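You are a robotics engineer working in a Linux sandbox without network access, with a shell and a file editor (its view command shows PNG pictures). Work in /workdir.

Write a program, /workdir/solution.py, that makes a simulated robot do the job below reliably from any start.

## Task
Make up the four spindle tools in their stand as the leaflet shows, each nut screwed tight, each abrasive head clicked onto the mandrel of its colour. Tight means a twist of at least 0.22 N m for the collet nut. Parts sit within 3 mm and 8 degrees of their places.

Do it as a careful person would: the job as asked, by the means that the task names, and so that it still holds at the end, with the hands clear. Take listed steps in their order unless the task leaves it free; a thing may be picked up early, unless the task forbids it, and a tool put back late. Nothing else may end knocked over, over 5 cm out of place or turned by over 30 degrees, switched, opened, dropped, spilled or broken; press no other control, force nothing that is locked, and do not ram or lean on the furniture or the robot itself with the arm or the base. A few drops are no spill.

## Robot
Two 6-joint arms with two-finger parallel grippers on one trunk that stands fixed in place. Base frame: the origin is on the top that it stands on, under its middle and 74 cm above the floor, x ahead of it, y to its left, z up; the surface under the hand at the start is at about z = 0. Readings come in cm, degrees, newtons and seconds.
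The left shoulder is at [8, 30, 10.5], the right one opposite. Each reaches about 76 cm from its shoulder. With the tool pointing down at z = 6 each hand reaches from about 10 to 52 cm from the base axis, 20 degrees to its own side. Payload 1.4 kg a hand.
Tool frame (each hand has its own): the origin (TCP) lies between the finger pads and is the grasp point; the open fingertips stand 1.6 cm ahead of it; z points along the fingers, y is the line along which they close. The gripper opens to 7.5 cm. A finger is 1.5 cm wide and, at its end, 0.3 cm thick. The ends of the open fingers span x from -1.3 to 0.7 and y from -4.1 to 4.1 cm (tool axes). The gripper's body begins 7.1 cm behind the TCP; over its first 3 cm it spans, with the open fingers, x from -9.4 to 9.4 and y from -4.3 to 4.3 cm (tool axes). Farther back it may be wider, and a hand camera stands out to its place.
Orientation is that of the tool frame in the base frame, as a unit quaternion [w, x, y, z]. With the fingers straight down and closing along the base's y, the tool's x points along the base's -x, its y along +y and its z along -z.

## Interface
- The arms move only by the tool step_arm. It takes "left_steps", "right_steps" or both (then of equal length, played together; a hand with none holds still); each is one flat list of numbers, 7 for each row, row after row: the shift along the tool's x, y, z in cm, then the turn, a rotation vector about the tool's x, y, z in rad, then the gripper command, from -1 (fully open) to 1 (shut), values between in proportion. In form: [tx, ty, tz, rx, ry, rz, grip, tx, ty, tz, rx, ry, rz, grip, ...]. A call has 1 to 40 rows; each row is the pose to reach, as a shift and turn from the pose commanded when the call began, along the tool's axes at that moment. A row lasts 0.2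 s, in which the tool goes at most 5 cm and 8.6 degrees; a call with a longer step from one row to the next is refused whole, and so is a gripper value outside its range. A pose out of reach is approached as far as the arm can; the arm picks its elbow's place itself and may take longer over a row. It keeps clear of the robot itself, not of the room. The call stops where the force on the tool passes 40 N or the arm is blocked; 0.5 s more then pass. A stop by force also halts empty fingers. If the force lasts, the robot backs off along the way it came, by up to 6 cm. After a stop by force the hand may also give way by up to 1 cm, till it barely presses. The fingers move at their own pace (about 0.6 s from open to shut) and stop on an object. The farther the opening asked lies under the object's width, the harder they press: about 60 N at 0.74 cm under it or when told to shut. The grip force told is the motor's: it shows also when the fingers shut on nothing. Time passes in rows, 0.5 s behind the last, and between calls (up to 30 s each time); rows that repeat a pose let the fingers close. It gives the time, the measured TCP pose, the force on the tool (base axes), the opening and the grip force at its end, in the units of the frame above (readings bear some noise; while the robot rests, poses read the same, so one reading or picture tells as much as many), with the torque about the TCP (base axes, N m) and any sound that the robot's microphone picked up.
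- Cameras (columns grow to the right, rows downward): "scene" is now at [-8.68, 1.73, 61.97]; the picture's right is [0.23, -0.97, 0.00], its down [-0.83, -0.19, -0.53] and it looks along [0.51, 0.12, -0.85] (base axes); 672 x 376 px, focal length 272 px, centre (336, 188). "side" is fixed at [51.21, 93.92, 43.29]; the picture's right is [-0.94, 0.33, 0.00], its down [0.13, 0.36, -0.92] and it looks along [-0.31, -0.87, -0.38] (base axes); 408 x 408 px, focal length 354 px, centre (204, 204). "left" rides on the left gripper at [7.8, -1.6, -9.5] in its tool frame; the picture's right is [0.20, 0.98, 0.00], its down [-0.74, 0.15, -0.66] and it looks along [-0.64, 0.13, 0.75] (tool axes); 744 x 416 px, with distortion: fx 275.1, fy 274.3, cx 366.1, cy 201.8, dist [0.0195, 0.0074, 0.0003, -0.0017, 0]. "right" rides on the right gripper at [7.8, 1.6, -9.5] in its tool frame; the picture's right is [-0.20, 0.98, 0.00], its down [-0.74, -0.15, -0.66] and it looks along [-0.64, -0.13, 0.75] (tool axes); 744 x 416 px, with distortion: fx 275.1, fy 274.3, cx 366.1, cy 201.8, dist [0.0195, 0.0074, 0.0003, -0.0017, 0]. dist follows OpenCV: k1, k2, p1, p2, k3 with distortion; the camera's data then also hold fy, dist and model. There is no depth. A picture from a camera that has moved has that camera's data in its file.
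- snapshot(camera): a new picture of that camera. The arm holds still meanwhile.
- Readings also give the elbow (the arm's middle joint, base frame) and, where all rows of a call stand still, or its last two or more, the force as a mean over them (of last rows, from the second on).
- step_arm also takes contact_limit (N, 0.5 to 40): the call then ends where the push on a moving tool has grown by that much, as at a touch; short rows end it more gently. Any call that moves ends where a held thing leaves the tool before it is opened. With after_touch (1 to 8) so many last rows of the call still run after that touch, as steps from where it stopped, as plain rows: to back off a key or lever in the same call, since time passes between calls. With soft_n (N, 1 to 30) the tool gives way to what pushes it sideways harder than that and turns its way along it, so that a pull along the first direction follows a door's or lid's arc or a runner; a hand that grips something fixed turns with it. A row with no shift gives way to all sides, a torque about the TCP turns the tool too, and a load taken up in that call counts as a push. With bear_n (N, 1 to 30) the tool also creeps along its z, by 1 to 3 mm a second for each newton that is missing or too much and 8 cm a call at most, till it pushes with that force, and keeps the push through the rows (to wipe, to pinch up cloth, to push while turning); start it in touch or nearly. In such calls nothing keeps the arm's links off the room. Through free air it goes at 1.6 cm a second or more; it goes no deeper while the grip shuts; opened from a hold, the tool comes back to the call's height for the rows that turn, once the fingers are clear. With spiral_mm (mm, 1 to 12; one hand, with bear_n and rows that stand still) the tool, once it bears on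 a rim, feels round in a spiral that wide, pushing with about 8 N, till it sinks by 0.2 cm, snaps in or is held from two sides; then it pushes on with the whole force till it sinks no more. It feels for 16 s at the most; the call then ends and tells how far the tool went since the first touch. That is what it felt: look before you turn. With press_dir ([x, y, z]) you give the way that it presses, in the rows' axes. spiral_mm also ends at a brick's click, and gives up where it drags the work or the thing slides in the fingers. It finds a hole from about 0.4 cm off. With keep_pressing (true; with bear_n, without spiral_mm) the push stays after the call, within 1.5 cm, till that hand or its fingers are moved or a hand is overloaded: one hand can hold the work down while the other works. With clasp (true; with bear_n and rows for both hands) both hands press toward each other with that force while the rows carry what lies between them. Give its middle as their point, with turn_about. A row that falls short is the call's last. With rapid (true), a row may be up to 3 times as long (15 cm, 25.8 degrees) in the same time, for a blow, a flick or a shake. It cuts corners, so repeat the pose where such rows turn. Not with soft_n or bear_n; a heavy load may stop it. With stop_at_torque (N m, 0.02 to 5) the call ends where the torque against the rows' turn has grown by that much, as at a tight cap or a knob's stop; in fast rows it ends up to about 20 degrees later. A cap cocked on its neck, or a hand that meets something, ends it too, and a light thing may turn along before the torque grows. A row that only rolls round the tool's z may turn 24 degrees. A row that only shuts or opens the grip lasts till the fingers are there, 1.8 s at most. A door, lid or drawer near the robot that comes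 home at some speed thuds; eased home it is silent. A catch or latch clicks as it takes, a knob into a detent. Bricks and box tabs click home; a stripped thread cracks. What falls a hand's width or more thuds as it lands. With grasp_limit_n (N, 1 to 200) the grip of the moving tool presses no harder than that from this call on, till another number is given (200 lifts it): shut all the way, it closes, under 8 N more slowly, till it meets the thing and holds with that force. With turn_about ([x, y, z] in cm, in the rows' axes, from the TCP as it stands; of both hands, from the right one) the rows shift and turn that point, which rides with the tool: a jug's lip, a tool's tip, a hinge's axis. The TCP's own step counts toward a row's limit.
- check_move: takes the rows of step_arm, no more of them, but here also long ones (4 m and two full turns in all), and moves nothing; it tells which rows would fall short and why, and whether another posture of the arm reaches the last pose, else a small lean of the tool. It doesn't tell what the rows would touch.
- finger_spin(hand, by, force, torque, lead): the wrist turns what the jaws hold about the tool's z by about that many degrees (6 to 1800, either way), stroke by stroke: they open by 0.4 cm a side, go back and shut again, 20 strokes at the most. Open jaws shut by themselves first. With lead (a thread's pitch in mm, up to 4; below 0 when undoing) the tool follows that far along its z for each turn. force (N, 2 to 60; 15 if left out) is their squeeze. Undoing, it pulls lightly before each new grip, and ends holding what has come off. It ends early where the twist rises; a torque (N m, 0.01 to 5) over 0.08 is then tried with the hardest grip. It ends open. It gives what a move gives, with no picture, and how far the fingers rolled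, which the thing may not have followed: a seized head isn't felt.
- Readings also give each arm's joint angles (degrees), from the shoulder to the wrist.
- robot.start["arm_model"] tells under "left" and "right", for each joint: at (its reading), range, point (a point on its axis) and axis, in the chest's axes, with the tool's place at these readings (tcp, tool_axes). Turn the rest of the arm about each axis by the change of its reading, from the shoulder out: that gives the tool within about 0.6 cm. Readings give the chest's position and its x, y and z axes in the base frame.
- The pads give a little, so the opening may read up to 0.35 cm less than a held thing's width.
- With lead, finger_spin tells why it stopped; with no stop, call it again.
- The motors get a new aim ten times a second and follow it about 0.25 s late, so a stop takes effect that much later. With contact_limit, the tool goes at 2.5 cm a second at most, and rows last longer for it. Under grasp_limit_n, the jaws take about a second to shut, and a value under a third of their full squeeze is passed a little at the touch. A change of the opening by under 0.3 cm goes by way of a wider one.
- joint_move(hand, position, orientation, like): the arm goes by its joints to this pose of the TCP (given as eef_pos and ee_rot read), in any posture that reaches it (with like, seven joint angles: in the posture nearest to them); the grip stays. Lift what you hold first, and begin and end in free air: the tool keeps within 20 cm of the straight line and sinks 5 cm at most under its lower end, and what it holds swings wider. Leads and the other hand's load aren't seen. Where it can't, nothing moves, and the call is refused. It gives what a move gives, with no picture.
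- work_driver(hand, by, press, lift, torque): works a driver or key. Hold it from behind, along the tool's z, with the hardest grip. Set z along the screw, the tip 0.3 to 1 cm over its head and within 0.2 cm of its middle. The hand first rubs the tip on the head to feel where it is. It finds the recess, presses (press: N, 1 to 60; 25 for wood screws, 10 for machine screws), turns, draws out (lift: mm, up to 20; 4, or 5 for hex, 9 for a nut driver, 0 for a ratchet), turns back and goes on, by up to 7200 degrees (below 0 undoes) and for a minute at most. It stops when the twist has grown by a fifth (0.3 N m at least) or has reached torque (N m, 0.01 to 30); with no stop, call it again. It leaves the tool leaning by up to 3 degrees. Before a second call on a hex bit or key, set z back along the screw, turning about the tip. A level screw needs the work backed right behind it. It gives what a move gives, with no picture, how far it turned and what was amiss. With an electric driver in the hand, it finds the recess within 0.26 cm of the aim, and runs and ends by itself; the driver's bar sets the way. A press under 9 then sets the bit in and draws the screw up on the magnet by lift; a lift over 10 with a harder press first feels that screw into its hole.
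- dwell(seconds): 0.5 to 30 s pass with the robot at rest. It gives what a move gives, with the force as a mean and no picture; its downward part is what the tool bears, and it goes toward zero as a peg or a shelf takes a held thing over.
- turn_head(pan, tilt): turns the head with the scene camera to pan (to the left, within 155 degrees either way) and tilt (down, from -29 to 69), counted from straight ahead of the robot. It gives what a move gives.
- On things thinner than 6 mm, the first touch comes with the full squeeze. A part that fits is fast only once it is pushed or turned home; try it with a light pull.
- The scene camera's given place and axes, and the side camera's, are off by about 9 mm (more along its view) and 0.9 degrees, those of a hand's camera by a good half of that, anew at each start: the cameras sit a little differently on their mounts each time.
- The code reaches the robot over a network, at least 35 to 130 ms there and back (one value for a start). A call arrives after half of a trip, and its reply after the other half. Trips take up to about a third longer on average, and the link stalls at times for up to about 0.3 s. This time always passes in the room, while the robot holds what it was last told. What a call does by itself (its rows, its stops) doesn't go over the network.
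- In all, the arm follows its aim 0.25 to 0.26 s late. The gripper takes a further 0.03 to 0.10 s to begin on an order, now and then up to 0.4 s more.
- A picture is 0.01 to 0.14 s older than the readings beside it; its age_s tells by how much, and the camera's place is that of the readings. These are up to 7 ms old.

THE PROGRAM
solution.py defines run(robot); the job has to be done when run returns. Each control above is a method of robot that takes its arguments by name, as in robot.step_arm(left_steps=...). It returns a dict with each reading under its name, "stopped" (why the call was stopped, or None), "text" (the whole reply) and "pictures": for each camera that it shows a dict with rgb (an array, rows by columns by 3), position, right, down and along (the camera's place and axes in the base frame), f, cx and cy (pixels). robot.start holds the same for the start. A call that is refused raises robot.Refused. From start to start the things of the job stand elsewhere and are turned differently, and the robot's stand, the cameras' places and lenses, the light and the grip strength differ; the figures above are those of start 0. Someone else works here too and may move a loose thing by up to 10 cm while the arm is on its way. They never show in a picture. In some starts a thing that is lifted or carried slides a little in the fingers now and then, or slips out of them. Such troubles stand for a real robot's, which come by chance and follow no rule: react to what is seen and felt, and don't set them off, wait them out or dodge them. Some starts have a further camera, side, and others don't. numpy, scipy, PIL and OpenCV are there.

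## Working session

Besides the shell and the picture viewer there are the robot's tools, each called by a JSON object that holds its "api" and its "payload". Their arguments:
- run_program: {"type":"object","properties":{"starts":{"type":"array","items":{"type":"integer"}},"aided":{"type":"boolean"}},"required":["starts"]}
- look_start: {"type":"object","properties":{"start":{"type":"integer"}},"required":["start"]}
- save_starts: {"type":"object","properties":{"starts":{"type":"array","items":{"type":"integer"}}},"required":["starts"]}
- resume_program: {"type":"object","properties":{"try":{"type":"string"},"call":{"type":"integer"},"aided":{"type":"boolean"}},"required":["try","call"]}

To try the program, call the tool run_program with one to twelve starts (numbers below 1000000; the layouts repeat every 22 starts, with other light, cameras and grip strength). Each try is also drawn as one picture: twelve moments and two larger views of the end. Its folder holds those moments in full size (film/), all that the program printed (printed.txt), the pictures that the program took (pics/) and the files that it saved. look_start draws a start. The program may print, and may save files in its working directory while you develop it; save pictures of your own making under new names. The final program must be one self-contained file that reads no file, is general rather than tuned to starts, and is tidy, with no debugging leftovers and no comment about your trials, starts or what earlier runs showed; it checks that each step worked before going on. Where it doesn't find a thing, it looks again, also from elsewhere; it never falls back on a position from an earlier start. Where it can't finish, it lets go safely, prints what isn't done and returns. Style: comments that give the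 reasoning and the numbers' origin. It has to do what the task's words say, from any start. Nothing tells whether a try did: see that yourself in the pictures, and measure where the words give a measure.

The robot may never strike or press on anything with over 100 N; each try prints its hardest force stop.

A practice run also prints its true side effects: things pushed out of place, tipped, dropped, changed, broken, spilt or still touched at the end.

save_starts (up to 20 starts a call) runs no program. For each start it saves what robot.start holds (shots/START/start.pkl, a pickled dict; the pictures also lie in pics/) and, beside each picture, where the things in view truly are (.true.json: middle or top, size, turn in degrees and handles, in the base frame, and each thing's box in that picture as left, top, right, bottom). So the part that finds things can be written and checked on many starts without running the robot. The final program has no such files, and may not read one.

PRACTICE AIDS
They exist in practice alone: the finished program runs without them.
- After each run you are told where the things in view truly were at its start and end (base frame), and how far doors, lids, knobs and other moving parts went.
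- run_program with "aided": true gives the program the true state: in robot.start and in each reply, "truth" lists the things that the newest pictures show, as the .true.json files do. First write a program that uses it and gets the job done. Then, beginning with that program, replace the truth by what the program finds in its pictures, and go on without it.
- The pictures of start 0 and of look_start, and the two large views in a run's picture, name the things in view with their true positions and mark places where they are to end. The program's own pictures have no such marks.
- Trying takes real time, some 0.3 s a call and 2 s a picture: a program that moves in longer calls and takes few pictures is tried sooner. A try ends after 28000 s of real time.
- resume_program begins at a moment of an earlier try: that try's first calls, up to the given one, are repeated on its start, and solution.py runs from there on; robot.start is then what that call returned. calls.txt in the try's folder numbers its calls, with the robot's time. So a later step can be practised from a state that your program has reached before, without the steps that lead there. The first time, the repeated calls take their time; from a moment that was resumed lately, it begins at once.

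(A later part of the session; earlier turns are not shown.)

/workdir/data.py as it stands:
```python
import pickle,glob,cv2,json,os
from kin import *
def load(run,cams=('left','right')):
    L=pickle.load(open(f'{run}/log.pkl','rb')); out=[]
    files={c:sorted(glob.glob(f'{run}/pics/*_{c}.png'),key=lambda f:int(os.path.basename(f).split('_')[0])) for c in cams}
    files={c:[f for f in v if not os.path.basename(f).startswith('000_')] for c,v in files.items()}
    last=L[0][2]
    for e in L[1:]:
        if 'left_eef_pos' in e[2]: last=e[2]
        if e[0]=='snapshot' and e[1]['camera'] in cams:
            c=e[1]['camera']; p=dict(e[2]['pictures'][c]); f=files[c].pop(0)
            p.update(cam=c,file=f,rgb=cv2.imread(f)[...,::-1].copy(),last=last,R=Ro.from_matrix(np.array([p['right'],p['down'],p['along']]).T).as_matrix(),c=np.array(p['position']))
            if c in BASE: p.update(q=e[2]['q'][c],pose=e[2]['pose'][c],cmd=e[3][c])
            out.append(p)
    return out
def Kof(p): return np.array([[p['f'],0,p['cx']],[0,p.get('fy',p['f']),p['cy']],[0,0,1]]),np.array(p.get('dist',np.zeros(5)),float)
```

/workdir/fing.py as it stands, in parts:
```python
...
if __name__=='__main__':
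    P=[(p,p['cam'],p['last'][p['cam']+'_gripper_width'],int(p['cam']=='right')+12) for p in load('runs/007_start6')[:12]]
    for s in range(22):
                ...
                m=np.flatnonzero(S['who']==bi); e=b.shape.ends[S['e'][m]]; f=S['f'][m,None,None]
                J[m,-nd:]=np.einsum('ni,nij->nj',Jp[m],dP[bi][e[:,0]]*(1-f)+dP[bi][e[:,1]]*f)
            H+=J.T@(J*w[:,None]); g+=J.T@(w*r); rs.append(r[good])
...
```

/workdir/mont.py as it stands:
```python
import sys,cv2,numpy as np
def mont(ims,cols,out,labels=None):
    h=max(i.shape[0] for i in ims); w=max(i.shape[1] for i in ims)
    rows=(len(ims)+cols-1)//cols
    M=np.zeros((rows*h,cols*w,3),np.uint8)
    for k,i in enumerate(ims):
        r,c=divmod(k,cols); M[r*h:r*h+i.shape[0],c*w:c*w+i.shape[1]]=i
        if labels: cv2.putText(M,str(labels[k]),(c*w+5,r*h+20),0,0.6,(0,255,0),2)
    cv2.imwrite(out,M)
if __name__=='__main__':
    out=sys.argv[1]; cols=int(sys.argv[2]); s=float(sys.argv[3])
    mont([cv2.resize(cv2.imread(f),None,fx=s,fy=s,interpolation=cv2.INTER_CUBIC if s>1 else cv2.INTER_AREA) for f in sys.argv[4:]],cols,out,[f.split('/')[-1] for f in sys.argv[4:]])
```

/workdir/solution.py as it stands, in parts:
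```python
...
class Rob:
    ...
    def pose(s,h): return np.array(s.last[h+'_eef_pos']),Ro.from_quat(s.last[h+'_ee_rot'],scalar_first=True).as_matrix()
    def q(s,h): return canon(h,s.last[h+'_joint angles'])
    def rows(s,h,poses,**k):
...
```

```bash
mkdir -p /workdir/src && cd /workdir && cat > src/a_geometry.py <<'E'
import itertools
from types import SimpleNamespace

import cv2
import numpy as np
from scipy.spatial import ConvexHull
from scipy.spatial.transform import Rotation

# ---------------------------------------------------------------------------------------------
# Geometry. Lengths are in cm, angles in rad, poses are 4 x 4 matrices (or stacks of them).
# ---------------------------------------------------------------------------------------------

DEG = np.pi / 180
X, Y, Z = 0, 1, 2
UP = np.array([0., 0., 1.])


def norm(v):
    return np.linalg.norm(v, axis=-1)


def unit(v):
    return v / (norm(v)[..., None] + 1e-12)


def shift(v):
    v = np.asarray(v, float)
    pose = np.tile(np.eye(4), v.shape[:-1] + (1, 1))
    pose[..., :3, 3] = v
    return pose


def turn(axis, angle):
    angle = np.asarray(angle, float)
    pose = np.tile(np.eye(4), angle.shape + (1, 1))
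    i, j = (axis + 1) % 3, (axis + 2) % 3
    pose[..., i, i] = pose[..., j, j] = np.cos(angle)
    pose[..., j, i] = np.sin(angle)
    pose[..., i, j] = -np.sin(angle)
    return pose


def as_pose(step):
    """The pose for a shift and a rotation vector, six numbers."""
    step = np.asarray(step, float)
    pose = shift(step[..., :3])
    pose[..., :3, :3] = Rotation.from_rotvec(step[..., 3:]).as_matrix()
    return pose


def as_step(pose):
    return np.concatenate([place(pose), Rotation.from_matrix(pose[..., :3, :3]).as_rotvec()], -1)


def place(pose):
    return pose[..., :3, 3]


def axis_of(pose, axis=Z):
    return pose[..., :3, axis]


def inverse(pose):
    return np.linalg.inv(pose)


def carry(pose, points):
    return points @ np.swapaxes(pose[..., :3, :3], -1, -2) + place(pose)[..., None, :]


def nudged(pose, step):
    """The pose shifted, and turned about its own origin, along the axes that it is given in."""
    out = as_pose(step) @ shift(-place(pose)) @ pose
    out[..., :3, 3] += place(pose)
    return out


def tilt_of(pose):
    return np.arccos(np.clip(pose[..., Z, Z], -1, 1))


def twists(origin, axes=np.eye(3)):
    """How unit shifts along, and turns about, three axes at an origin move space (6 x 6)."""
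    return np.block([[axes, np.cross(origin, axes.T).T], [np.zeros((3, 3)), axes]])


def grid(*ranges):
    return [a.ravel() for a in np.meshgrid(*ranges, indexing='ij')]


# ---------------------------------------------------------------------------------------------
# The arm. Link lengths and joint ranges are those of robot.start["arm_model"], with the zeros
# and signs of the joints chosen so that one chain serves both arms.
# ---------------------------------------------------------------------------------------------

BASES = {'left': (6., 30., 0.), 'right': (6., -30., 0.)}
UPPER_ARM, FOREARM, FOREARM_RISE, WRIST = 26.4, 24.5, 6., 7.4
LINKS = shift([(0, 0, 0), (2, 0, 10.5), (0, 0, UPPER_ARM), (FOREARM, 0, FOREARM_RISE),
               (0, 0, -WRIST), (0, 0, 0)])
JOINT_AXES = (Z, Y, Y, Y, X, Z)
JOINT_LOW = np.array([-148, -88, -88, -178, -88, -118]) * DEG
JOINT_HIGH = np.array([148, 118, 85, -2, 88, 118]) * DEG
DOWN = turn(Y, np.pi)                       # a tool that points straight down
WRIST_TO_TOOL = DOWN @ shift((4.4, 0, 16.63))


def chain(joints):
    """The frames of the six joints and of the tool, from the arm's own base."""
    frames, frame = [], np.eye(4)
    for k, axis in enumerate(JOINT_AXES):
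        frame = frame @ LINKS[k] @ turn(axis, joints[..., k])
        frames.append(frame)
    return np.stack(frames + [frame @ WRIST_TO_TOOL], -3)


def solve_chain(tool):
    """The joints for a tool pose, elbow up; NaN where the wrist is out of reach."""
    wrist = tool @ inverse(WRIST_TO_TOOL)
    x, y, z = np.moveaxis(place(wrist), -1, 0)
    swing = np.arctan2(y, x)
    m = turn(Z, -swing) @ wrist
    pitch = np.arctan2(m[..., X, Z], m[..., Z, Z])
    out = np.hypot(x, y) - LINKS[1, X, 3] + WRIST * np.sin(pitch)
    up = z - LINKS[1, Z, 3] + WRIST * np.cos(pitch)
    span = np.hypot(out, up)
    cosine = (span**2 + UPPER_ARM**2 - FOREARM**2 - FOREARM_RISE**2) / (2 * span * UPPER_ARM)
    shoulder = np.arctan2(out, up) - np.arccos(np.where(abs(cosine) < 1, cosine, np.nan))
    fore = np.arctan2(out - UPPER_ARM * np.sin(shoulder), up - UPPER_ARM * np.cos(shoulder))
    fore = (fore - np.arctan2(FOREARM, FOREARM_RISE) + np.pi) % (2 * np.pi) - np.pi
    return np.stack([swing, shoulder, fore - shoulder, pitch - fore,
                     -np.arcsin(np.clip(m[..., Y, Z], -1, 1)),
                     np.arctan2(m[..., Y, X], m[..., Y, Y])], -1)


def joint_room(joints):
    """How far the tightest joint is from its stop; negative out of reach."""
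    return np.nan_to_num(np.minimum(joints - JOINT_LOW, JOINT_HIGH - joints).min(-1), nan=-1)


def joint_twists(frames):
    """How a unit turn of each joint moves space, one joint a row."""
    axes = np.stack([axis_of(frames[..., k, :, :], a) for k, a in enumerate(JOINT_AXES)], -2)
    return np.concatenate([np.cross(place(frames)[..., :6, :], axes), axes], -1)


def gravity_torque(frames):
    """The torque on each joint in kg m, from rough masses at the elbow, wrist and hand."""
    moves, torque = joint_twists(frames), 0
    for k, mass, centre in ((2, 1., (0, 0, 0)), (3, 1.2, (0, 0, 0)), (6, 1., (-3.5, 0, -11))):
        point = carry(frames[..., k, :, :], np.array([centre], float))
        rise = (moves[..., :3] + np.cross(moves[..., 3:], point))[..., Z]
        torque = torque + mass * rise * (np.arange(6) < k) / 100
    return torque


E
cat > src/b_models.py <<'E'
# ---------------------------------------------------------------------------------------------
# Colours. A pixel is divided by the table's colour in the same picture, which takes out the
# light and the camera's cast. Its three features are log brightness, red - green and
# blue - green, the last two compressed so that near-greys stay apart.
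# ---------------------------------------------------------------------------------------------

# Mean and spread of the three features, measured on pictures of each material.
COLOURS = {
    'table':  ((0.00, 0.00, 0.00), (0.22, 0.25, 0.30)),
    'blue':   ((-0.70, -2.10, 2.70), (0.30, 0.30, 0.25)),
    'hole':   ((-2.00, -2.00, 2.50), (0.60, 0.80, 0.70)),
    'grey':   ((-0.15, -0.90, 1.90), (0.25, 0.35, 0.25)),
    'rail':   ((-0.95, -0.50, 1.80), (0.25, 0.45, 0.35)),
    'white':  ((0.15, -0.50, 1.30), (0.30, 0.40, 0.45)),
    'red':    ((-0.55, 3.70, 0.00), (0.40, 0.35, 1.00)),
    'azure':  ((-0.45, -2.20, 3.10), (0.45, 0.50, 0.35)),
    'yellow': ((-0.45, 2.30, -3.50), (0.35, 0.40, 0.30)),
    'shade':  ((-0.50, 0.00, 0.00), (0.40, 0.45, 0.60)),
    'steel':  ((-0.40, -0.40, 1.30), (0.40, 0.55, 0.70)),
    'black':  ((-1.20, -0.20, 1.40), (0.40, 0.60, 0.75)),
    'brass':  ((-0.60, 2.30, -3.00), (0.35, 0.35, 0.35)),
    'brown':  ((-0.95, 2.90, -1.10), (0.45, 0.30, 0.60)),
    'felt':   ((0.10, 0.00, 0.00), (0.22, 0.25, 0.30)),
    'maroon': ((-0.50, 2.70, 1.80), (0.25, 0.25, 0.35)),
    'bore':   ((-1.00, -0.70, 1.80), (0.70, 0.55, 0.50)),
    'finger': ((-1.00, -0.20, 1.30), (0.45, 0.55, 0.70)),
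    'robot':  ((0.00, 0.00, 0.00), (9.00, 9.00, 9.00)),     # anything; never used as evidence
}
MATERIAL = SimpleNamespace(**{name: k for k, name in enumerate(COLOURS)})
BINS = 36                                                   # 36 ** 3 cells fit in 16 bits
FEATURE_LOW, FEATURE_HIGH = np.array([-3., -4.3, -4.3]), np.array([1., 4.3, 4.3])


def colour_features(relative):
    light = relative.mean(-1, keepdims=True) + .05
    tint = (relative[..., [0, 2]] - relative[..., [1]]) / light
    return np.concatenate([np.log(light / 1.05), np.arcsinh(tint / .05)], -1)


def colour_cells(relative):
    scaled = (colour_features(relative) - FEATURE_LOW) / (FEATURE_HIGH - FEATURE_LOW)
    cell = np.clip(scaled * BINS, 0, BINS - 1).astype(np.uint16)
    return (cell[..., 0] * BINS + cell[..., 1]) * BINS + cell[..., 2]


def colour_odds():
    """For each material and colour cell, the log odds against a colour drawn at random."""
    cells = np.stack(grid(*[(np.arange(BINS) + .5) / BINS] * 3), -1)
    features = FEATURE_LOW + cells * (FEATURE_HIGH - FEATURE_LOW)
    odds = np.array([(1 + (((features - mean) / spread) ** 2).sum(1) / 8) ** -5.5
                     for mean, spread in COLOURS.values()])     # Student's t: glints and blur
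    return np.log(1 + odds / odds.mean(1, keepdims=True)).astype(np.float32)


ODDS = colour_odds()


# ---------------------------------------------------------------------------------------------
# Shapes, each a union of convex solids. All sizes were measured by fitting these very models
# to close pictures; they are good to about half a millimetre.
# ---------------------------------------------------------------------------------------------

class Solid:
    def __init__(self, points, material):
        self.points, self.material = np.array(points, float), getattr(MATERIAL, material)
        hull = ConvexHull(self.points)
        _, first, face = np.unique(hull.equations.round(4) + 0., axis=0,
                                   return_index=True, return_inverse=True)
        face = face.ravel()
        self.planes = hull.equations[first]
        self.ball = ball_round(self.points)
        mine, corner = np.nonzero(face[:, None] < face[hull.neighbors])
        ends = hull.simplices[mine[:, None], (corner[:, None] + [1, 2]) % 3]
        self.edges = self.points[ends]
        self.flanks = self.planes[np.c_[face[mine], face[hull.neighbors[mine, corner]]], :3]


class Shape:
    def __init__(self, *solids):
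        self.solids = solids
        self.points = np.vstack([s.points for s in solids])
        self.edges = np.vstack([s.edges for s in solids])
        self.flanks = np.vstack([s.flanks for s in solids])
        self.sharp = (self.flanks[:, 0] * self.flanks[:, 1]).sum(1) < np.cos(28 * DEG)
        self.ball = ball_round(self.points)
        self.height = self.points[:, Z].max()
        self.probes = None


def ball_round(points):
    centre = (points.min(0) + points.max(0)) / 2
    return centre, norm(points - centre).max()


def box(xs, ys, zs, material):
    return Solid(list(itertools.product(xs, ys, zs)), material)


def lathe(profile, material, x=0., y=0., sides=24):
    """A turned solid from (radius, height) pairs; the polygon has the circle's mean radius."""
    angles = np.arange(sides) * 2 * np.pi / sides
    ring = (1 + (np.pi / sides) ** 2 / 3) * np.c_[np.cos(angles), np.sin(angles)]
    return Solid([(x + r * c, y + r * s, z) for r, z in profile for c, s in ring], material)


def spot(radius, z, material, x=0., y=0.):
    """The mouth of a hole, drawn as a thin disc."""
    return lathe([(radius, z - .01), (radius, z + .005)], material, x, y)


STAND_TOP = 6.
STATIONS = (10.8, 3.6, -3.6, -10.8)         # the holes along the stand, from left to right
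LABEL_COLOURS = ('white', 'red', 'azure', 'yellow')
RACK_SLOTS, RACK_FLOOR = (6.75, 2.25, -2.25, -6.75), .4
FLANGE_LOW, FLANGE_HIGH, CHUCK_TOP = 4.65, 6.17, 9.6


def stand_shape(labels):
    depth = (-3.18, 3.18)
    solids = [box(depth, (-15, 15), (5.5, STAND_TOP), 'grey'),
              box((-3.18, -2.9), (-15, 15), (2.15, STAND_TOP), 'grey')]
    for side in (-1, 1):
        rail = ((1.98, STAND_TOP), (1.98, 6.4), (2.2, 6.7), (3., 6.7), (3., STAND_TOP))
        solids += [Solid([(side * x, y, z) for x, z in rail for y in (-14.5, 14.5)], 'rail'),
                   box(depth, (side * 14.23, side * 15), (0, STAND_TOP), 'grey'),
                   box(depth, (side * 14.23, side * 17.2), (0, .4), 'grey')]
        solids += [lathe([(.52, .4), (.52, .75)], 'rail', x, side * 16.2, 8) for x in (-2, 2)]
    for y, colour in zip(STATIONS, labels):
        solids += [spot(1.6, STAND_TOP, 'shade', 0, y),
                   box((-3.19, -3.17), (y - 3.25, y + 3.25), (2.94, 5.1), colour)]
    return Shape(*solids)


def strip_shape(half_width, half_length, pegs):
    return Shape(box((-half_width, half_width), (-half_length, half_length), (0, .78), 'blue'),
                 *[lathe([(.27, .78), (.27, 1.47)], 'steel', 0, y, 8) for y in pegs])


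def chuck_shape():
    """The flange is a disc of radius 2.3 with flats 1.9 from the axis, facing along x."""
    arc = np.linspace(-1, 1, 9) * np.arcsin(1.9 / 2.3)
    flange = [(2.3 * np.sin(a), side * 2.3 * np.cos(a), z)
              for side in (-1, 1) for a in arc for z in (FLANGE_LOW, FLANGE_HIGH)]
    return Shape(lathe([(.84, 0), (1.55, FLANGE_LOW)], 'steel'), Solid(flange, 'black'),
                 lathe([(1.6, FLANGE_HIGH), (1.6, CHUCK_TOP)], 'steel'),
                 spot(1.3, CHUCK_TOP, 'bore'))


def mandrel_shape(colour):
    return Shape(lathe([(.49, 0), (.49, 7.2)], colour),
                 lathe([(.36, 7.2), (.36, 8), (.25, 8.22), (.1, 8.3)], 'steel', sides=12))


def finger_shape(side):
    """A finger in the tool's axes, its pad in the plane y = 0."""
    def section(z, front, back, inner, outer, back_outer):
        return [(front, side * inner, z), (front, side * outer, z),
                (back, side * inner, z), (back, side * back_outer, z)]
    knuckle = section(-.64, .55, -2.51, .02, .65, .33)
    tip = section(1.66, .56, -.44, 0, .31, .31) + section(1.39, .5, -.82, 0, .31, .31)
    root = section(-5.26, .56, -7.02, .43, 2.53, 2.53) + section(-6, .56, -7.5, .43, 2.5, 2.5)
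    return Shape(Solid(tip + knuckle, 'finger'), Solid(knuckle + root, 'finger'))


SHAPES = {
    'stand': stand_shape(LABEL_COLOURS),
    'leaflet': Shape(Solid([(x, y, z) for y in (-15, 15) for x, z in ((-5, 0), (0, 21), (5, 0))],
                           'white')),
    'block': Shape(box((-6.5, 6.5), (-6.5, 6.5), (0, 5.17), 'blue'),
                   *[spot(1.65, 5.17, 'hole', x, y) for x in (-3.6, 3.6) for y in (-3.6, 3.6)]),
    'rack': Shape(box((-1.8, 1.8), (-9, 9), (0, 2.96), 'blue')),
    'long strip': strip_shape(2, 10.5, (-7.8, 0, 7.8)),
    'short strip': strip_shape(1.8, 9, RACK_SLOTS),
    'chuck': chuck_shape(),
    'collet': Shape(lathe([(.91, 0), (1.19, 1.2), (1.19, 3.1), (1.05, 3.3)], 'brass'),
                    spot(.6, 3.3, 'bore')),
    'nut': Shape(lathe([(2.11, 0), (2.11, 1.81), (1.8, 2.3)], 'black'), spot(.58, 2.3, 'bore')),
    'router bit': Shape(lathe([(.49, 0), (.49, 8.8), (.3, 9)], 'steel')),
    'red mandrel': mandrel_shape('red'),
    'blue mandrel': mandrel_shape('azure'),
    'yellow mandrel': mandrel_shape('yellow'),
    'flap wheel': Shape(lathe([(1, 0), (1, 1.48)], 'red'),
                        lathe([(2.18, 1.48), (2.18, 3.75)], 'brown'), spot(.88, 3.8, 'red')),
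    'felt bob': Shape(lathe([(1.05, 0), (1.05, 1.38)], 'azure'),
                      lathe([(1.6, 1.38), (1.6, 3.5), (1.15, 4.4), (.5, 5)], 'felt')),
    'disc pad': Shape(lathe([(1, 0), (1, 1.7)], 'yellow'),
                      lathe([(1, 1.7), (2.5, 2.34), (2.5, 2.5)], 'yellow'),
                      lathe([(2.5, 2.5), (2.5, 3)], 'maroon')),
}
FINGERS = {side: finger_shape(side) for side in (-1, 1)}

# The rest of the robot, roughly and a little large: it only hides things. One shape a frame.
LIMBS = {
    0: Shape(lathe([(6, 0), (6, 14)], 'robot', 1, 0, 8)),
    1: Shape(box((-4.5, 4.5), (-5.5, 5.5), (-4, 31), 'robot')),
    2: Shape(box((-4, 28), (-5, 5), (-3, 10), 'robot')),
    3: Shape(box((-6, 6), (-5, 5), (-11, 4), 'robot')),
    6: Shape(box((-9.4, 1.1), (-6.5, 6.5), (-10, -5.4), 'robot'),
             box((-8, -.8), (-3.6, 3.6), (-18, -10), 'robot')),
}
STALK = Shape(box((-2, 9.4), (-3, 3), (-13.5, -8), 'robot'))
FOOTINGS = Shape(lathe([(6, 0), (6, 2)], 'robot', sides=12),
                 lathe([(3, 0), (3, 45)], 'robot', sides=8),
                 *[box((x - 5, x + 5), (y - 10.5, y + 10.5), (0, 2), 'robot')
                   for x, y, _ in BASES.values()])


class Body:
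    """A shape at a pose: in the base frame, or in the tool frame of the arm that holds it."""

    def __init__(self, kind, pose, shape=None, holder=None):
        self.kind, self.pose, self.holder = kind, pose, holder
        self.shape = shape or SHAPES[kind]

    def nudge(self, step):
        self.pose = nudged(self.pose, step)


E
cat > src/c_pictures.py <<'E'
# ---------------------------------------------------------------------------------------------
# Pictures, and what the models would look like in them.
# ---------------------------------------------------------------------------------------------

class Rays:
    """Rays from one eye, with the first surface that each meets: the table, or a body."""

    def __init__(self, eye, directions, scene=(), table=True):
        self.eye, self.directions = eye, directions
        sinking = (directions[:, Z] < -1e-3) & table
        self.depth = np.where(sinking, -eye[Z] / np.minimum(directions[:, Z], -1e-3), 1e3)
        self.material = np.full(len(directions), MATERIAL.table)
        self.index = np.full(len(directions), -1)
        self.normal = np.tile(UP, (len(directions), 1))
        for index, (body, pose) in enumerate(scene):
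            self.add(body.shape, pose, index)

    def add(self, shape, pose, index=0):
        def passing(eye, directions, centre, radius):
            offset = centre - eye
            along = directions @ offset
            return np.flatnonzero((offset @ offset - along**2 < radius**2) & (along > -radius))

        axes = pose[:3, :3]
        near = passing(self.eye, self.directions, place(pose) + axes @ shape.ball[0], shape.ball[1])
        if not len(near):
            return
        eye, directions = (self.eye - place(pose)) @ axes, self.directions[near] @ axes
        for solid in shape.solids:
            close = passing(eye, directions, *solid.ball)
            if not len(close):
                continue
            rate = directions[close] @ solid.planes[:, :3].T + 1e-12
            depth = -(solid.planes[:, :3] @ eye + solid.planes[:, 3]) / rate
            entries = np.where(rate < 0, depth, -1e9)
            entry, leave = entries.max(1), np.where(rate >= 0, depth, 1e9).min(1)
            hit = (0 < entry) & (entry < leave) & (entry < self.depth[near[close]])
            rays = near[close[hit]]
            self.depth[rays], self.material[rays], self.index[rays] = entry[hit], solid.material, index
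            self.normal[rays] = solid.planes[entries[hit].argmax(1), :3] @ axes.T

    def points(self):
        return self.eye + self.directions * self.depth[:, None]


class View:
    """One picture, with the arms' readings at the time. World.stage gives it its pose."""

    def __init__(self, camera, picture, postures):
        self.camera, self.postures, self.rgb = camera, postures, picture['rgb']
        self.size = np.array(self.rgb.shape[1::-1])
        self.focal = np.array([picture['f'], picture.get('fy', picture['f'])])
        self.centre = np.array([picture['cx'], picture['cy']])
        self.lens = np.array(picture.get('dist', np.zeros(5)), float)
        self.told = shift(picture['position'])
        axes = np.transpose([picture[name] for name in ('right', 'down', 'along')])
        self.told[:3, :3] = Rotation.from_matrix(axes).as_matrix()
        self.pose, self.cells = self.told, None

    def project(self, points):
        """Pixels of points; those behind the camera land far outside the picture."""
        local = (points - place(self.pose)) @ self.pose[:3, :3]
        depth = np.maximum(local[..., Z], .3)
        x, y = np.clip(local[..., X] / depth, -3, 3), np.clip(local[..., Y] / depth, -3, 3)
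        k1, k2, p1, p2 = self.lens[:4]
        square = x * x + y * y
        gain = 1 + square * (k1 + k2 * square) + 2 * (p1 * y + p2 * x)
        pixels = np.stack([x * gain + p2 * square, y * gain + p1 * square], -1)
        return np.where(local[..., Z:] > .3, pixels * self.focal + self.centre, -3000)

    def directions(self, pixels):
        matrix = np.vstack([np.c_[np.diag(self.focal), self.centre], UP])
        flat = cv2.undistortPoints(pixels.astype(float).reshape(-1, 1, 2), matrix, self.lens)[:, 0]
        return unit(np.c_[flat, np.ones(len(flat))] @ self.pose[:3, :3].T)

    def cast(self, pixels, scene):
        return Rays(place(self.pose), self.directions(pixels), scene)

    def lattice(self, stride):
        rows, columns = grid(*[np.arange(stride // 2, n, stride) for n in self.size[::-1]])
        return np.c_[columns, rows]

    def shows(self, pixels, margin=2):
        return ((pixels > margin) & (pixels < self.size - 1 - margin)).all(-1)

    def cells_at(self, pixels):
        pixels = np.clip(pixels + .5, 0, self.size - 1).astype(np.int32)
        return self.cells[pixels[..., 1], pixels[..., 0]]

    def flow(self, points):
        """How the pixels of points move with a twist of space: n x 2 x 6."""
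        moved = self.project(points[:, None] + .01 * np.eye(3)) - self.project(points)[:, None]
        by_shift = np.swapaxes(moved, 1, 2) / .01
        return np.concatenate([by_shift, np.cross(points[:, None], by_shift)], -1)

    def outline(self, scene, wanted, spacing):
        """Evenly spaced points on the visible edges of some bodies, with what lies each side."""
        eye, found = place(self.pose), []
        for index in wanted:
            body, pose = scene[index]
            local_eye = (eye - place(pose)) @ pose[:3, :3]
            facing = np.einsum('efk,ek->ef', body.shape.flanks, local_eye - body.shape.edges[:, 0]) > 0
            edges = body.shape.edges[facing.any(1) & (body.shape.sharp | ~facing.all(1))]
            # Long edges are cut into pieces of 2 cm, since near pieces look longer than far ones.
            pieces = np.ceil(norm(edges[:, 1] - edges[:, 0]) / 2).astype(int)
            edge = np.repeat(np.arange(len(edges)), pieces)
            run = (edges[edge, 1] - edges[edge, 0]) / pieces[edge, None]
            start = edges[edge, 0] + run * (np.arange(len(edge)) - np.searchsorted(edge, edge))[:, None]
            sight = start + run / 2 - local_eye
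            count = norm(np.cross(run, sight)) / np.maximum(norm(sight), 4)**2 * self.focal[0] / spacing
            marks = np.arange(.5, count.sum())
            k = np.searchsorted(count.cumsum(), marks)
            points = start[k] + run[k] * ((count.cumsum()[k] - marks) / count[k])[:, None]
            found.append((np.full(len(k), index), points, carry(pose, points),
                          carry(pose, points + .01 * unit(run[k]))))
        index, local, points, ahead = map(np.concatenate, zip(*found))
        pixels = self.project(points)
        keep = np.flatnonzero(self.shows(pixels, 5))
        if not len(keep):
            return None
        normals = unit(self.project(ahead[keep]) - pixels[keep])[:, ::-1] * (1, -1)
        beside = self.directions(np.vstack([pixels[keep] - 1.5 * normals, pixels[keep] + 1.5 * normals]))
        rays = Rays(eye, np.vstack([unit(points[keep] - eye), beside]), scene)
        behind = norm(points[keep] - eye) - rays.depth.reshape(3, -1)
        sides, facets = rays.material.reshape(3, -1)[1:], rays.normal.reshape(3, -1, 3)[1:]
        visible = (behind[0] < .04) & (behind.max(0) < 1.2) & (sides != MATERIAL.robot).all(0)
        visible &= (sides[0] != sides[1]) | ((facets[0] * facets[1]).sum(1) < .7)
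        keep = keep[visible]
        if not len(keep):
            return None
        return SimpleNamespace(index=index[keep], local=local[keep], normals=normals[visible],
                               sides=sides[:, visible])

    def edges_near(self, pixels, outline, doubt):
        """For each outline point, the likeliest edge along its normal: offset and quality."""
        offsets = np.arange(-1, 1.001, 1 / 32) * 16
        offsets = offsets[abs(offsets) <= min(2.5 * doubt.max(), 13) + 3]
        line = pixels[:, None] + offsets[:, None] * outline.normals[:, None]
        along = outline.normals[:, None, ::-1] * (1, -1)
        # The square root evens out the grain between dark and bright; three lines average it.
        image = 12 * np.sqrt(self.rgb + np.float32(8))
        profile = sum(cv2.remap(image, (line + k * along).astype(np.float32), None, cv2.INTER_LINEAR,
                                borderMode=cv2.BORDER_REPLICATE) for k in (-1, 0, 1)) / 3
        slope = norm(profile[:, 2:] - profile[:, :-2])
        before, peak, after, offsets = slope[:, 2:-4], slope[:, 3:-3], slope[:, 4:-2], offsets[4:-4]
        cells = self.cells_at(line)
        fits = np.minimum(ODDS[outline.sides[0, :, None], cells[:, :-8]] / 2, 1)
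        fits += np.minimum(ODDS[outline.sides[1, :, None], cells[:, 8:]] / 2, 1)
        quality = np.clip((peak - 3) / 10, 0, 1) * (.2 + .4 * fits) * (peak >= before) * (peak > after)
        best = (quality * np.exp(-.5 * (offsets / doubt[:, None])**2)).argmax(1)
        before, peak, after, quality = [a[np.arange(len(best)), best] for a in (before, peak, after, quality)]
        fine = np.clip(.25 * (after - before) / (2 * peak - before - after + 1e-6), -.25, .25)
        return offsets[best] + fine, quality * (abs(offsets[best]) < 3 * doubt)


E
cat > src/d_world.py <<'E'
# ---------------------------------------------------------------------------------------------
# The world as believed: one Kalman filter over the errors of both arms and all cameras and the
# poses of all bodies. Every picture improves all of them.
# ---------------------------------------------------------------------------------------------

TABLE_X, TABLE_Y = (-6, 64), (-78, 78)      # the top that the two arms can reach
CAMERA_MOUNTS = {                           # the task's figures, as shift and rotation vector
    'left': as_pose([7.77, -1.64, -9.49, -.5992, -.4875, 1.3048]),
    'right': as_pose([7.79, 1.64, -9.48, -.5138, -.6325, 1.6891]),
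}


def spread(xy, z, tilt, yaw):
    return np.array([xy, xy, z, tilt * DEG, tilt * DEG, yaw * DEG])


class Arm:
    """An arm's readings, and the errors that lie between them and its true pose."""

    # Joint zeros; sag per kg m; play that changes as the joints move; base; camera mount.
    ZERO, SAG, PLAY, BASE, MOUNT = (slice(k, k + 6) for k in range(0, 30, 6))
    PLAY_SPREAD = np.array([.06, .06, .06, .1, .1, .1]) * DEG
    SPREAD = np.r_[np.array([1, 1, 1, 2.5, 2.5, 2.5]) * DEG, np.array([0, .4, .4, 3, 3, 0]) * DEG,
                   PLAY_SPREAD, spread(.4, .4, .5, .5), spread(.45, .45, .4, .4)]

    def __init__(self, name):
        self.name, self.errors = name, np.zeros(30)
        self.errors[self.SAG] = np.array([0, -.3, -.55, -4, -9, 0]) * DEG
        self.joints = self.width = None

    def read(self, reply):
        angles, side = reply[self.name + '_joint angles'], 1 if self.name == 'left' else -1
        self.joints = np.array([-side * angles[0], angles[1], angles[3] - 90, angles[4] - 90,
                                side * (angles[5] - 90), side * angles[6]]) * DEG
        self.width = reply[self.name + '_gripper_width']

    def nudge(self, step):
        self.errors += step

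    def base(self):
        return shift(BASES[self.name]) @ as_pose(self.errors[self.BASE])

    def mount(self):
        return nudged(CAMERA_MOUNTS[self.name], self.errors[self.MOUNT])

    def bend(self, joints):
        errors = self.errors
        return errors[self.ZERO] + errors[self.PLAY] + errors[self.SAG] * gravity_torque(chain(joints))

    def frames(self, joints):
        return self.base() @ chain(joints + self.bend(joints))

    def tool(self, joints=None):
        """Where the tool truly is at these readings."""
        return self.frames(self.joints if joints is None else joints)[..., 6, :, :]

    def joints_for(self, tool):
        """The readings at which the tool is truly at this pose."""
        joints = solve_chain(inverse(self.base()) @ tool)
        return joints - self.bend(joints)

    def tool_twists(self, frames):
        """How each error moves the tool: 6 x 30."""
        by_joint = joint_twists(frames).T
        return np.hstack([by_joint, by_joint * gravity_torque(frames), by_joint,
                          twists(np.array(BASES[self.name])), np.zeros((6, 6))])


class FixedCamera:
    """How the scene or side camera sits off the pose that it is said to have."""

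    SPREAD = spread(.7, 1., .8, .8)

    def __init__(self):
        self.offset = np.eye(4)

    def nudge(self, step):
        self.offset = self.offset @ as_pose(step)


class World:
    def __init__(self):
        self.slots, self.cov, self.bodies = {}, np.zeros((0, 0)), []
        self.arms = {name: Arm(name) for name in BASES}
        self.cameras = {**self.arms, 'scene': FixedCamera(), 'side': FixedCamera()}
        for camera in self.cameras.values():
            self.doubt(camera, camera.SPREAD)
        self.settled, self.table_colour = {}, {}
        self.random = np.random.default_rng(0)

    def doubt(self, owner, sigmas):
        """Forgets what is known of the owner's errors; they now have these spreads."""
        if owner not in self.slots:
            self.slots[owner] = len(self.cov) + np.arange(len(sigmas))
            self.cov = np.pad(self.cov, (0, len(sigmas)))
        slots = self.slots[owner]
        self.cov[slots] = self.cov[:, slots] = 0
        self.cov[slots, slots] = sigmas**2

    def add(self, body, sigmas):
        self.bodies.append(body)
        self.doubt(body, sigmas)
        return body

    def remove(self, body):
        self.bodies.remove(body)
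        keep = np.delete(np.arange(len(self.cov)), self.slots.pop(body))
        self.cov = self.cov[np.ix_(keep, keep)]
        self.slots = {owner: np.searchsorted(keep, slots) for owner, slots in self.slots.items()}

    def nudge(self, step):
        for owner, slots in self.slots.items():
            owner.nudge(step[slots])

    def loosen(self, arm, joints):
        """The play that a picture has shown holds nearby, and fades over some 15 degrees."""
        moved = norm(joints - self.settled.get(arm, joints))
        kept, slots = np.exp(-(moved + .02) / .25), self.slots[arm][Arm.PLAY]
        self.settled[arm] = joints
        arm.errors[Arm.PLAY] *= kept
        self.cov[slots] *= kept
        self.cov[:, slots] *= kept
        self.cov[slots, slots] += (1 - kept**2) * Arm.PLAY_SPREAD**2

    def pose_of(self, body):
        return body.holder.tool() @ body.pose if body.holder else body.pose

    def view(self, camera, picture):
        """Wraps a picture, and sorts its pixels by their colour against the table's."""
        view = View(camera, picture, {arm: (arm.joints, arm.width) for arm in self.arms.values()})
        pixels = view.lattice(12)
        rays = view.cast(pixels, self.stage(view))
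        x, y, _ = rays.points().T
        smooth = cv2.GaussianBlur(view.rgb.astype(np.float32), (0, 0), .7)
        bare = smooth[pixels[:, 1], pixels[:, 0]][(rays.index < 0) & (5 < x) & (x < 55) & (abs(y) < 52)]
        # The table is the one warm, pale thing here: blue is 0.75 to 0.97 of red on every camera.
        red, green, blue = bare.T + 1
        bare = bare[(.7 * red < blue) & (blue < .97 * red) & (abs(green / red - .95) < .12) & (red > 60)]
        if len(bare) > 40 or camera not in self.table_colour:
            self.table_colour[camera] = np.median(bare, 0) if len(bare) else np.array([135., 127, 110])
        view.cells = colour_cells(smooth / self.table_colour[camera].astype(np.float32))
        return view

    def stage(self, view):
        """Sets the view's pose as now believed, and lists (body, pose) for all that it may show."""
        frames = view.frames = {arm: arm.frames(joints) for arm, (joints, _) in view.postures.items()}
        camera = self.cameras[view.camera]
        view.pose = frames[camera][6] @ camera.mount() if camera in frames else view.told @ camera.offset
        scene = [(b, frames[b.holder][6] @ b.pose if b.holder else b.pose) for b in self.bodies]
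        scene.append((Body('robot', None, FOOTINGS), np.eye(4)))
        for arm, (_, width) in view.postures.items():
            tool = frames[arm][6]
            scene += [(Body('robot', None, shape), frames[arm][k]) for k, shape in LIMBS.items()]
            scene += [(Body('finger', None, shape, arm), tool @ shift((0, side * width / 2, 0)))
                      for side, shape in FINGERS.items()]
            if arm is not camera:
                scene.append((Body('robot', None, STALK), tool))
        return scene

    def sway(self, view, body, pose):
        """How each error in the filter moves a body against the view's camera: 6 x n."""
        moves, camera = np.zeros((6, len(self.cov))), self.cameras[view.camera]
        axes = view.frames[body.holder][6, :3, :3] if body.holder else np.eye(3)
        if body in self.slots:
            moves[:, self.slots[body]] = twists(place(pose), axes)
        if body.holder:
            moves[:, self.slots[body.holder]] += body.holder.tool_twists(view.frames[body.holder])
        if camera in view.frames:
            own = camera.tool_twists(view.frames[camera])
            own[:, Arm.MOUNT] = twists(place(view.pose), view.frames[camera][6, :3, :3])
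        else:
            own = twists(place(view.pose), view.pose[:3, :3])
        moves[:, self.slots[camera]] -= own
        return moves

    def align(self, view, scene, wanted):
        """A rough step that lays the bodies on their colours, by the cross-entropy method."""
        corners = np.vstack([view.project(carry(scene[k][1], scene[k][0].shape.points)) for k in wanted])
        pixels = view.lattice(1)
        pixels = pixels[((pixels >= corners.min(0)) & (pixels <= corners.max(0))).all(1)]
        pixels = pixels[self.random.permutation(len(pixels))[:12000]]
        if not len(pixels):
            return np.zeros(len(self.cov))
        rays = view.cast(pixels, scene)
        chosen = np.flatnonzero(np.isin(rays.index, wanted))[:500]
        if len(chosen) < 10:
            return np.zeros(len(self.cov))
        pixels, material = pixels[chosen], rays.material[chosen]
        sways = {k: self.sway(view, *scene[k]) for k in wanted}
        values, vectors = np.linalg.eigh(self.cov)
        root = vectors * np.sqrt(np.maximum(values, 0))
        moves = np.vstack([flow @ sways[k] for flow, k in zip(view.flow(rays.points()[chosen]), rays.index[chosen])])
        # Only the few mixes of errors that move pixels much are worth a search.
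        modes = np.linalg.svd(moves @ root, full_matrices=False)[2][:8]
        root, best = root @ modes.T, np.zeros(len(modes))
        moves, scatter = (moves @ root).T, 1.3 * np.eye(len(modes))
        for count in (2000, 700, 500, 400, 300, 300, 300):
            tries = best + self.random.normal(size=(count, len(best))) @ scatter.T
            cells = view.cells_at(pixels + (tries @ moves).reshape(count, -1, 2))
            score = np.clip(ODDS[material, cells] - ODDS[MATERIAL.table, cells], -4, 4).mean(1)
            elite = tries[np.argsort(.01 * (tries**2).sum(1) - score)[:30]]
            best, scatter = elite.mean(0), np.linalg.cholesky(1.5 * np.cov(elite.T) + 1e-5 * np.eye(len(best)))
        return root @ best

    def fit(self, view, bodies=None, fingers=False):
        """Fits the models' edges to a picture. Returns for each body in it how many outline
        points show, and the share of them that found their edge."""
        camera = self.cameras[view.camera]
        if camera in view.postures:
            self.loosen(camera, view.postures[camera][0])
        scene, total, cov = self.stage(view), np.zeros(len(self.cov)), self.cov
        bodies = self.bodies if bodies is None else bodies
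        wanted = [k for k, (body, _) in enumerate(scene)
                  if body in bodies or (fingers and body.kind == 'finger' and body.holder is camera)]
        outline, ceiling = view.outline(scene, wanted, 3.), np.inf
        for stage in range(8):
            if stage in (1, 3, 5):
                outline = view.outline(scene, wanted, 3.)
            if outline is None:
                self.nudge(-total)
                return {}
            groups = {k: outline.index == k for k in np.unique(outline.index)}
            points = np.zeros_like(outline.local)
            for k, own in groups.items():
                points[own] = carry(scene[k][1], outline.local[own])
            slopes = np.einsum('ni,nij->nj', outline.normals, view.flow(points))
            sways = {k: self.sway(view, *scene[k]) for k in groups}
            doubt = np.zeros(len(points))
            for k, own in groups.items():
                doubt[own] = np.sqrt(abs((slopes[own] @ (sways[k] @ cov @ sways[k].T) * slopes[own]).sum(1)))
            if stage == 0:
                # Edges can be told apart only within a few pixels; colours reach farther.
                lost = [k for k, own in groups.items() if np.percentile(doubt[own], 80) > 3]
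                step = self.align(view, scene, lost) if lost else total
                start = np.minimum(doubt, 3).max()
            else:
                ceiling = start * .7 ** (stage - 1)
                scale = view.focal[0] / norm(points - place(view.pose))
                noise = np.hypot(.45, .025 * scale)         # pixels: the grain, the models' error
                doubt = np.hypot(np.minimum(np.maximum(doubt, ceiling * (stage < 4)), ceiling), 1.6 * noise)
                offset, quality = view.edges_near(view.project(points), outline, doubt)
                # Neighbours on an edge share their error: about six count as one.
                weight = quality / (1 + (offset / doubt)**2)**2 / noise**2 / 6
                firm, pull, seen = np.zeros_like(cov), np.zeros_like(total), {}
                for k, own in groups.items():
                    share = np.mean((quality[own] > .25) & (abs(offset[own]) < 1.5 * doubt[own]))
                    seen[scene[k][0]] = own.sum(), share
                    weighted = slopes[own].T * weight[own] * min(1, (share / .4)**4)
                    firm += sways[k].T @ (weighted @ slopes[own]) @ sways[k]
                    pull += sways[k].T @ (weighted @ offset[own])
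                cov = np.linalg.solve(np.eye(len(cov)) + self.cov @ firm, self.cov)
                step = cov @ (pull + firm @ total) - total
            self.nudge(step)
            total, scene = total + step, self.stage(view)
        self.cov = (cov + cov.T) / 2
        return seen


E
cat > src/e_search.py <<'E'
# ---------------------------------------------------------------------------------------------
# Finding things: a pose is scored by how much better the pictures' colours are explained with
# the body there than without it.
# ---------------------------------------------------------------------------------------------

def even_directions(count):
    z = (np.arange(count) + .5) / count * 2 - 1
    angle = np.arange(count) * np.pi * (3 - np.sqrt(5))
    return np.c_[np.sqrt(1 - z * z) * np.cos(angle), np.sqrt(1 - z * z) * np.sin(angle), z]


SIGHTS = even_directions(160)


def probes_of(shape):
    """For each line of sight: points spread over what shows, their materials, and the area."""
    if shape.probes is None:
        centre, radius = shape.ball
        random, count, found = np.random.default_rng(0), 64 if radius < 6 else 200, []
        for sight in SIGHTS:
            across = np.linalg.svd(sight[None])[2][1:]
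            flat = (shape.points - centre) @ across.T
            aims = centre + random.uniform(flat.min(0), flat.max(0), (12 * count, 2)) @ across
            rays = Rays(centre + 200 * sight, unit(aims - centre - 200 * sight), table=False)
            rays.add(shape, np.eye(4))
            hits = np.flatnonzero(rays.index == 0)
            chosen = np.resize(hits, count)
            found.append((rays.points()[chosen], rays.material[chosen],
                          np.ptp(flat, axis=0).prod() * len(hits) / len(aims)))
        shape.probes = [np.array(part) for part in zip(*found)]
    return shape.probes


def resting(shape, x, y, floor, tilt, heading, spin):
    """Poses with the shape's middle over (x, y) and its lowest point at the floor's height."""
    poses = turn(Z, heading) @ turn(Y, tilt) @ turn(Z, spin - heading)
    lowest = (poses[..., Z, :3] @ shape.points[::2].T).min(-1)
    middle = poses[..., :3, :3] @ shape.ball[0]
    poses[..., :3, 3] = np.stack([x - middle[..., X], y - middle[..., Y], floor - lowest], -1)
    return poses


class Search:
    STRIDE = 3                              # pixels between the rays that draw the known scene

    def __init__(self, world, views):
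        self.world, self.drawn = world, {}
        for view in views:
            scene = world.stage(view)
            self.drawn[view] = view.cast(view.lattice(self.STRIDE), scene)

    def add(self, body):
        for rays in self.drawn.values():
            rays.add(body.shape, body.pose)

    def sample(self, view, points):
        """At points: whether the view shows them, their colour cells, the odds of those as is."""
        rays, pixels = self.drawn[view], view.project(points)
        columns, rows = (view.size - 1 - self.STRIDE // 2) // self.STRIDE + 1
        cell = np.clip((pixels + .5) / self.STRIDE, 0, (columns - 1, rows - 1)).astype(np.int32)
        ray = cell[..., 1] * columns + cell[..., 0]
        material, cells = rays.material[ray], view.cells_at(pixels)
        shown = view.shows(pixels) & (material != MATERIAL.robot)
        shown &= norm(points - rays.eye) < rays.depth[ray] + .5
        return shown, cells, ODDS[material, cells]

    def gain(self, shape, poses, probes=None):
        """For each pose the gain in log odds times area, and the area that showed."""
        points, materials, areas = probes_of(shape)
        gain, area = np.zeros(len(poses)), np.zeros(len(poses))
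        middles = carry(poses, shape.ball[0][None])[:, 0]
        for view, rays in self.drawn.items():
            distance = norm(rays.eye - middles)
            near = view.shows(view.project(middles), -view.focal[0] * shape.ball[1] / distance[:, None])
            near = np.flatnonzero(near)
            for batch in np.array_split(near, len(near) // 3000 + 1):
                sight = np.einsum('nij,ni->nj', poses[batch, :3, :3], rays.eye - middles[batch])
                sight = (sight @ SIGHTS.T).argmax(1)
                shown, cells, as_is = self.sample(view, carry(poses[batch], points[sight, :probes]))
                better = np.clip(ODDS[materials[sight, :probes], cells] - as_is, -4, 4)
                weight = areas[sight] * np.minimum(1, 40 / distance[batch])     # far views blur
                gain[batch] += weight * (better * shown).mean(1)
                area[batch] += weight * shown.mean(1)
        return gain, area

    def oddness(self, x, y, z):
        """The share of the views in which a point has a colour that the known scene lacks."""
        points, odd, seen = np.stack(np.broadcast_arrays(x, y, z), -1), 0, 0
        for view in self.drawn:
            shown, _, as_is = self.sample(view, points)
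            odd, seen = odd + shown * (as_is < 2), seen + shown
        return odd / np.maximum(seen, 1), seen

    def polish(self, shape, start, scatter):
        """Climbs from the arguments of resting() to the best pose nearby."""
        best, scatter = np.array(start, float), np.array(scatter, float)
        for _ in range(6):
            tries = best + self.world.random.normal(size=(120, 6)) * scatter
            tries[:, 2] = np.maximum(tries[:, 2], 0)
            elite = tries[np.argsort(-self.gain(shape, resting(shape, *tries.T))[0])[:12]]
            best, scatter = elite.mean(0), .7 * elite.std(0) + .35 * scatter
        pose = resting(shape, *best)
        gain, area = self.gain(shape, pose[None])
        return SimpleNamespace(pose=pose, gain=gain[0], merit=gain[0] / (area[0] + 1e-9))

    def best(self, shape, starts, scatter, count):
        """The best few distinct poses, each polished, from many rows of arguments of resting()."""
        if not len(starts):
            return []
        gain, found = self.gain(shape, resting(shape, *starts.T), 24 if shape.ball[1] < 6 else 60)[0], []
        for _ in range(count):
            start = starts[gain.argmax()]
            if gain.max() <= 0:
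                break
            found.append(self.polish(shape, start, scatter))
            gain[norm(starts[:, :2] - start[:2]) < 3] = 0
        return sorted(found, key=lambda f: -f.gain)

    def fixture(self, kind):
        """A fixture stands flat on the table, turned no more than 40 degrees from the robot."""
        shape = SHAPES[kind]
        x, y = grid(np.arange(10, 72, 1.5), np.arange(*TABLE_Y, 1.5))
        odd = self.oddness(x, y, shape.height * .6)[0] > .4
        k, spin = grid(np.flatnonzero(odd), np.arange(-40, 41, 8) * DEG)
        found = self.best(shape, np.c_[x[k], y[k], np.zeros((len(k), 3)), spin], (1, 1, 0, 0, 0, .07), 3)
        return found[0] if found else None

    def parts(self, kind, count, near=None):
        """Candidates for a loose part, upright or not, on the whole table or round a place."""
        shape = SHAPES[kind]
        x, y = grid(np.arange(*TABLE_X, .8), np.arange(*TABLE_Y, .8))
        if near is not None:
            close = np.hypot(x - near[X], y - near[Y]) < 16
            x, y = x[close], y[close]
        radius, found = norm(shape.points[:, :2]).max(), []
        # The bob's felt has the table's colour, so the hub is what stands out.
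        level = .7 if kind == 'felt bob' else shape.height * .6
        odd = np.flatnonzero(self.oddness(x, y, level)[0] > .3)
        k, floor, tilt = grid(odd, (0, .8), (0, np.pi))
        starts = np.c_[x[k], y[k], floor, tilt, np.zeros((len(k), 2))]
        found += self.best(shape, starts, (.5, .5, .3, .12, 1.5, 1.5), count + 2)
        k, heading = grid(np.flatnonzero(self.oddness(x, y, .8 * radius)[0] > .5), np.arange(0, 360, 30) * DEG)
        starts = np.c_[x[k], y[k], 0 * k, 0 * k + 82 * DEG, heading, heading]
        found += self.best(shape, starts, (.5, .5, .1, .2, .2, 1.), count // 2 + 2)
        return sorted(found, key=lambda f: -f.gain)


E
cat > build.sh <<'E'
#!/bin/sh
# build.sh [extra files]: lib.py = all of src; solution.py = lib + extras
cd /workdir; cat src/*.py > lib.py; cat lib.py "$@" > solution.py
E
chmod +x build.sh; cat src/*.py > lib.py
cat > dbg.py <<'E'
import pickle,glob,json,os,time,sys
from lib import *
from mont import mont
import data
np.set_printoptions(precision=2,suppress=True,linewidth=170)
def mkview(w,p):
    for a in w.arms.values(): a.read(p['last'])
    v=w.view(p['cam'],p); v.file=os.path.basename(p['file']); return v
def draw(w,v,s=1.,scene=None,gamma=.75):
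    scene=scene or w.stage(v); I=cv2.resize((255*(v.rgb[...,::-1]/255.)**gamma).astype(np.uint8),None,fx=s,fy=s,interpolation=cv2.INTER_CUBIC)
    o=v.outline(scene,[k for k,(b,_) in enumerate(scene) if b.kind!='robot'],4/s)
    if o is not None:
        for k in np.unique(o.index):
            for u in v.project(carry(scene[k][1],o.local[o.index==k])): cv2.circle(I,tuple(int(a) for a in ((u+.5)*s-.5)*16),9,(0,255,0),-1,cv2.LINE_AA,4)
    m=(v.cast(v.lattice(4),scene).material==MATERIAL.robot).reshape(-1,len(np.arange(2,v.size[0],4)))
    m=cv2.resize(m.astype(np.uint8),I.shape[1::-1],interpolation=cv2.INTER_NEAREST)>0; I[m,2]=np.minimum(I[m,2].astype(int)+50,255)
    return I
def pstr(T): return f"({T[0,3]:.2f},{T[1,3]:.2f},{T[2,3]:.2f}) t{tilt_of(T)/DEG:.1f} y{np.arctan2(T[1,0],T[0,0])/DEG:.1f}"
E
cat > tmp/t1.py <<'E'
import sys; sys.path.insert(0,'.')
from dbg import *
P=data.load('runs/006_start7',('left','right','scene','side')); print([p['file'][-13:-4] for p in P])
w=World(); sc=[mkview(w,p) for p in P if p['cam']=='scene']
t=time.time(); S=Search(w,sc)
for k in('stand','leaflet','block','rack','long strip','short strip'):
    f=S.fixture(k); b=w.add(Body(k,f.pose),spread(1,0,0,3)); S.add(b); print(k,pstr(f.pose),round(f.gain),round(f.merit,2),round(time.time()-t,1))
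cv2.imwrite('tmp/a.png',draw(w,sc[0],2.3))
E
export OMP_NUM_THREADS=1; python tmp/t1.py
```

```text
['006_scene', '/008_left', '/011_left', '/013_left', '/015_left', '/018_left', '/020_left', '/022_left', '/025_left', '/027_left', '/029_left', '/032_left', '/034_left', '/037_left', '/039_left', '/041_left', '/044_left', '048_right', '050_right', '053_right', '055_right', '057_right', '060_right', '062_right', '064_right', '067_right', '069_right', '071_right', '074_right', '076_right', '078_right', '081_right']
stand (35.16,-17.96,0.00) t0.0 y0.2 367 2.74 0.6
leaflet (63.28,-23.79,0.00) t0.0 y-1.6 947 3.45 0.8
block (37.71,10.12,0.00) t0.0 y-1.8 361 3.81 1.1
rack (35.58,-48.58,0.00) t0.0 y-0.5 105 3.18 1.3
long strip (43.61,-48.47,0.00) t0.0 y-1.4 91 3.21 1.5
short strip (25.50,11.37,0.00) t0.0 y2.3 44 3.32 1.7
```

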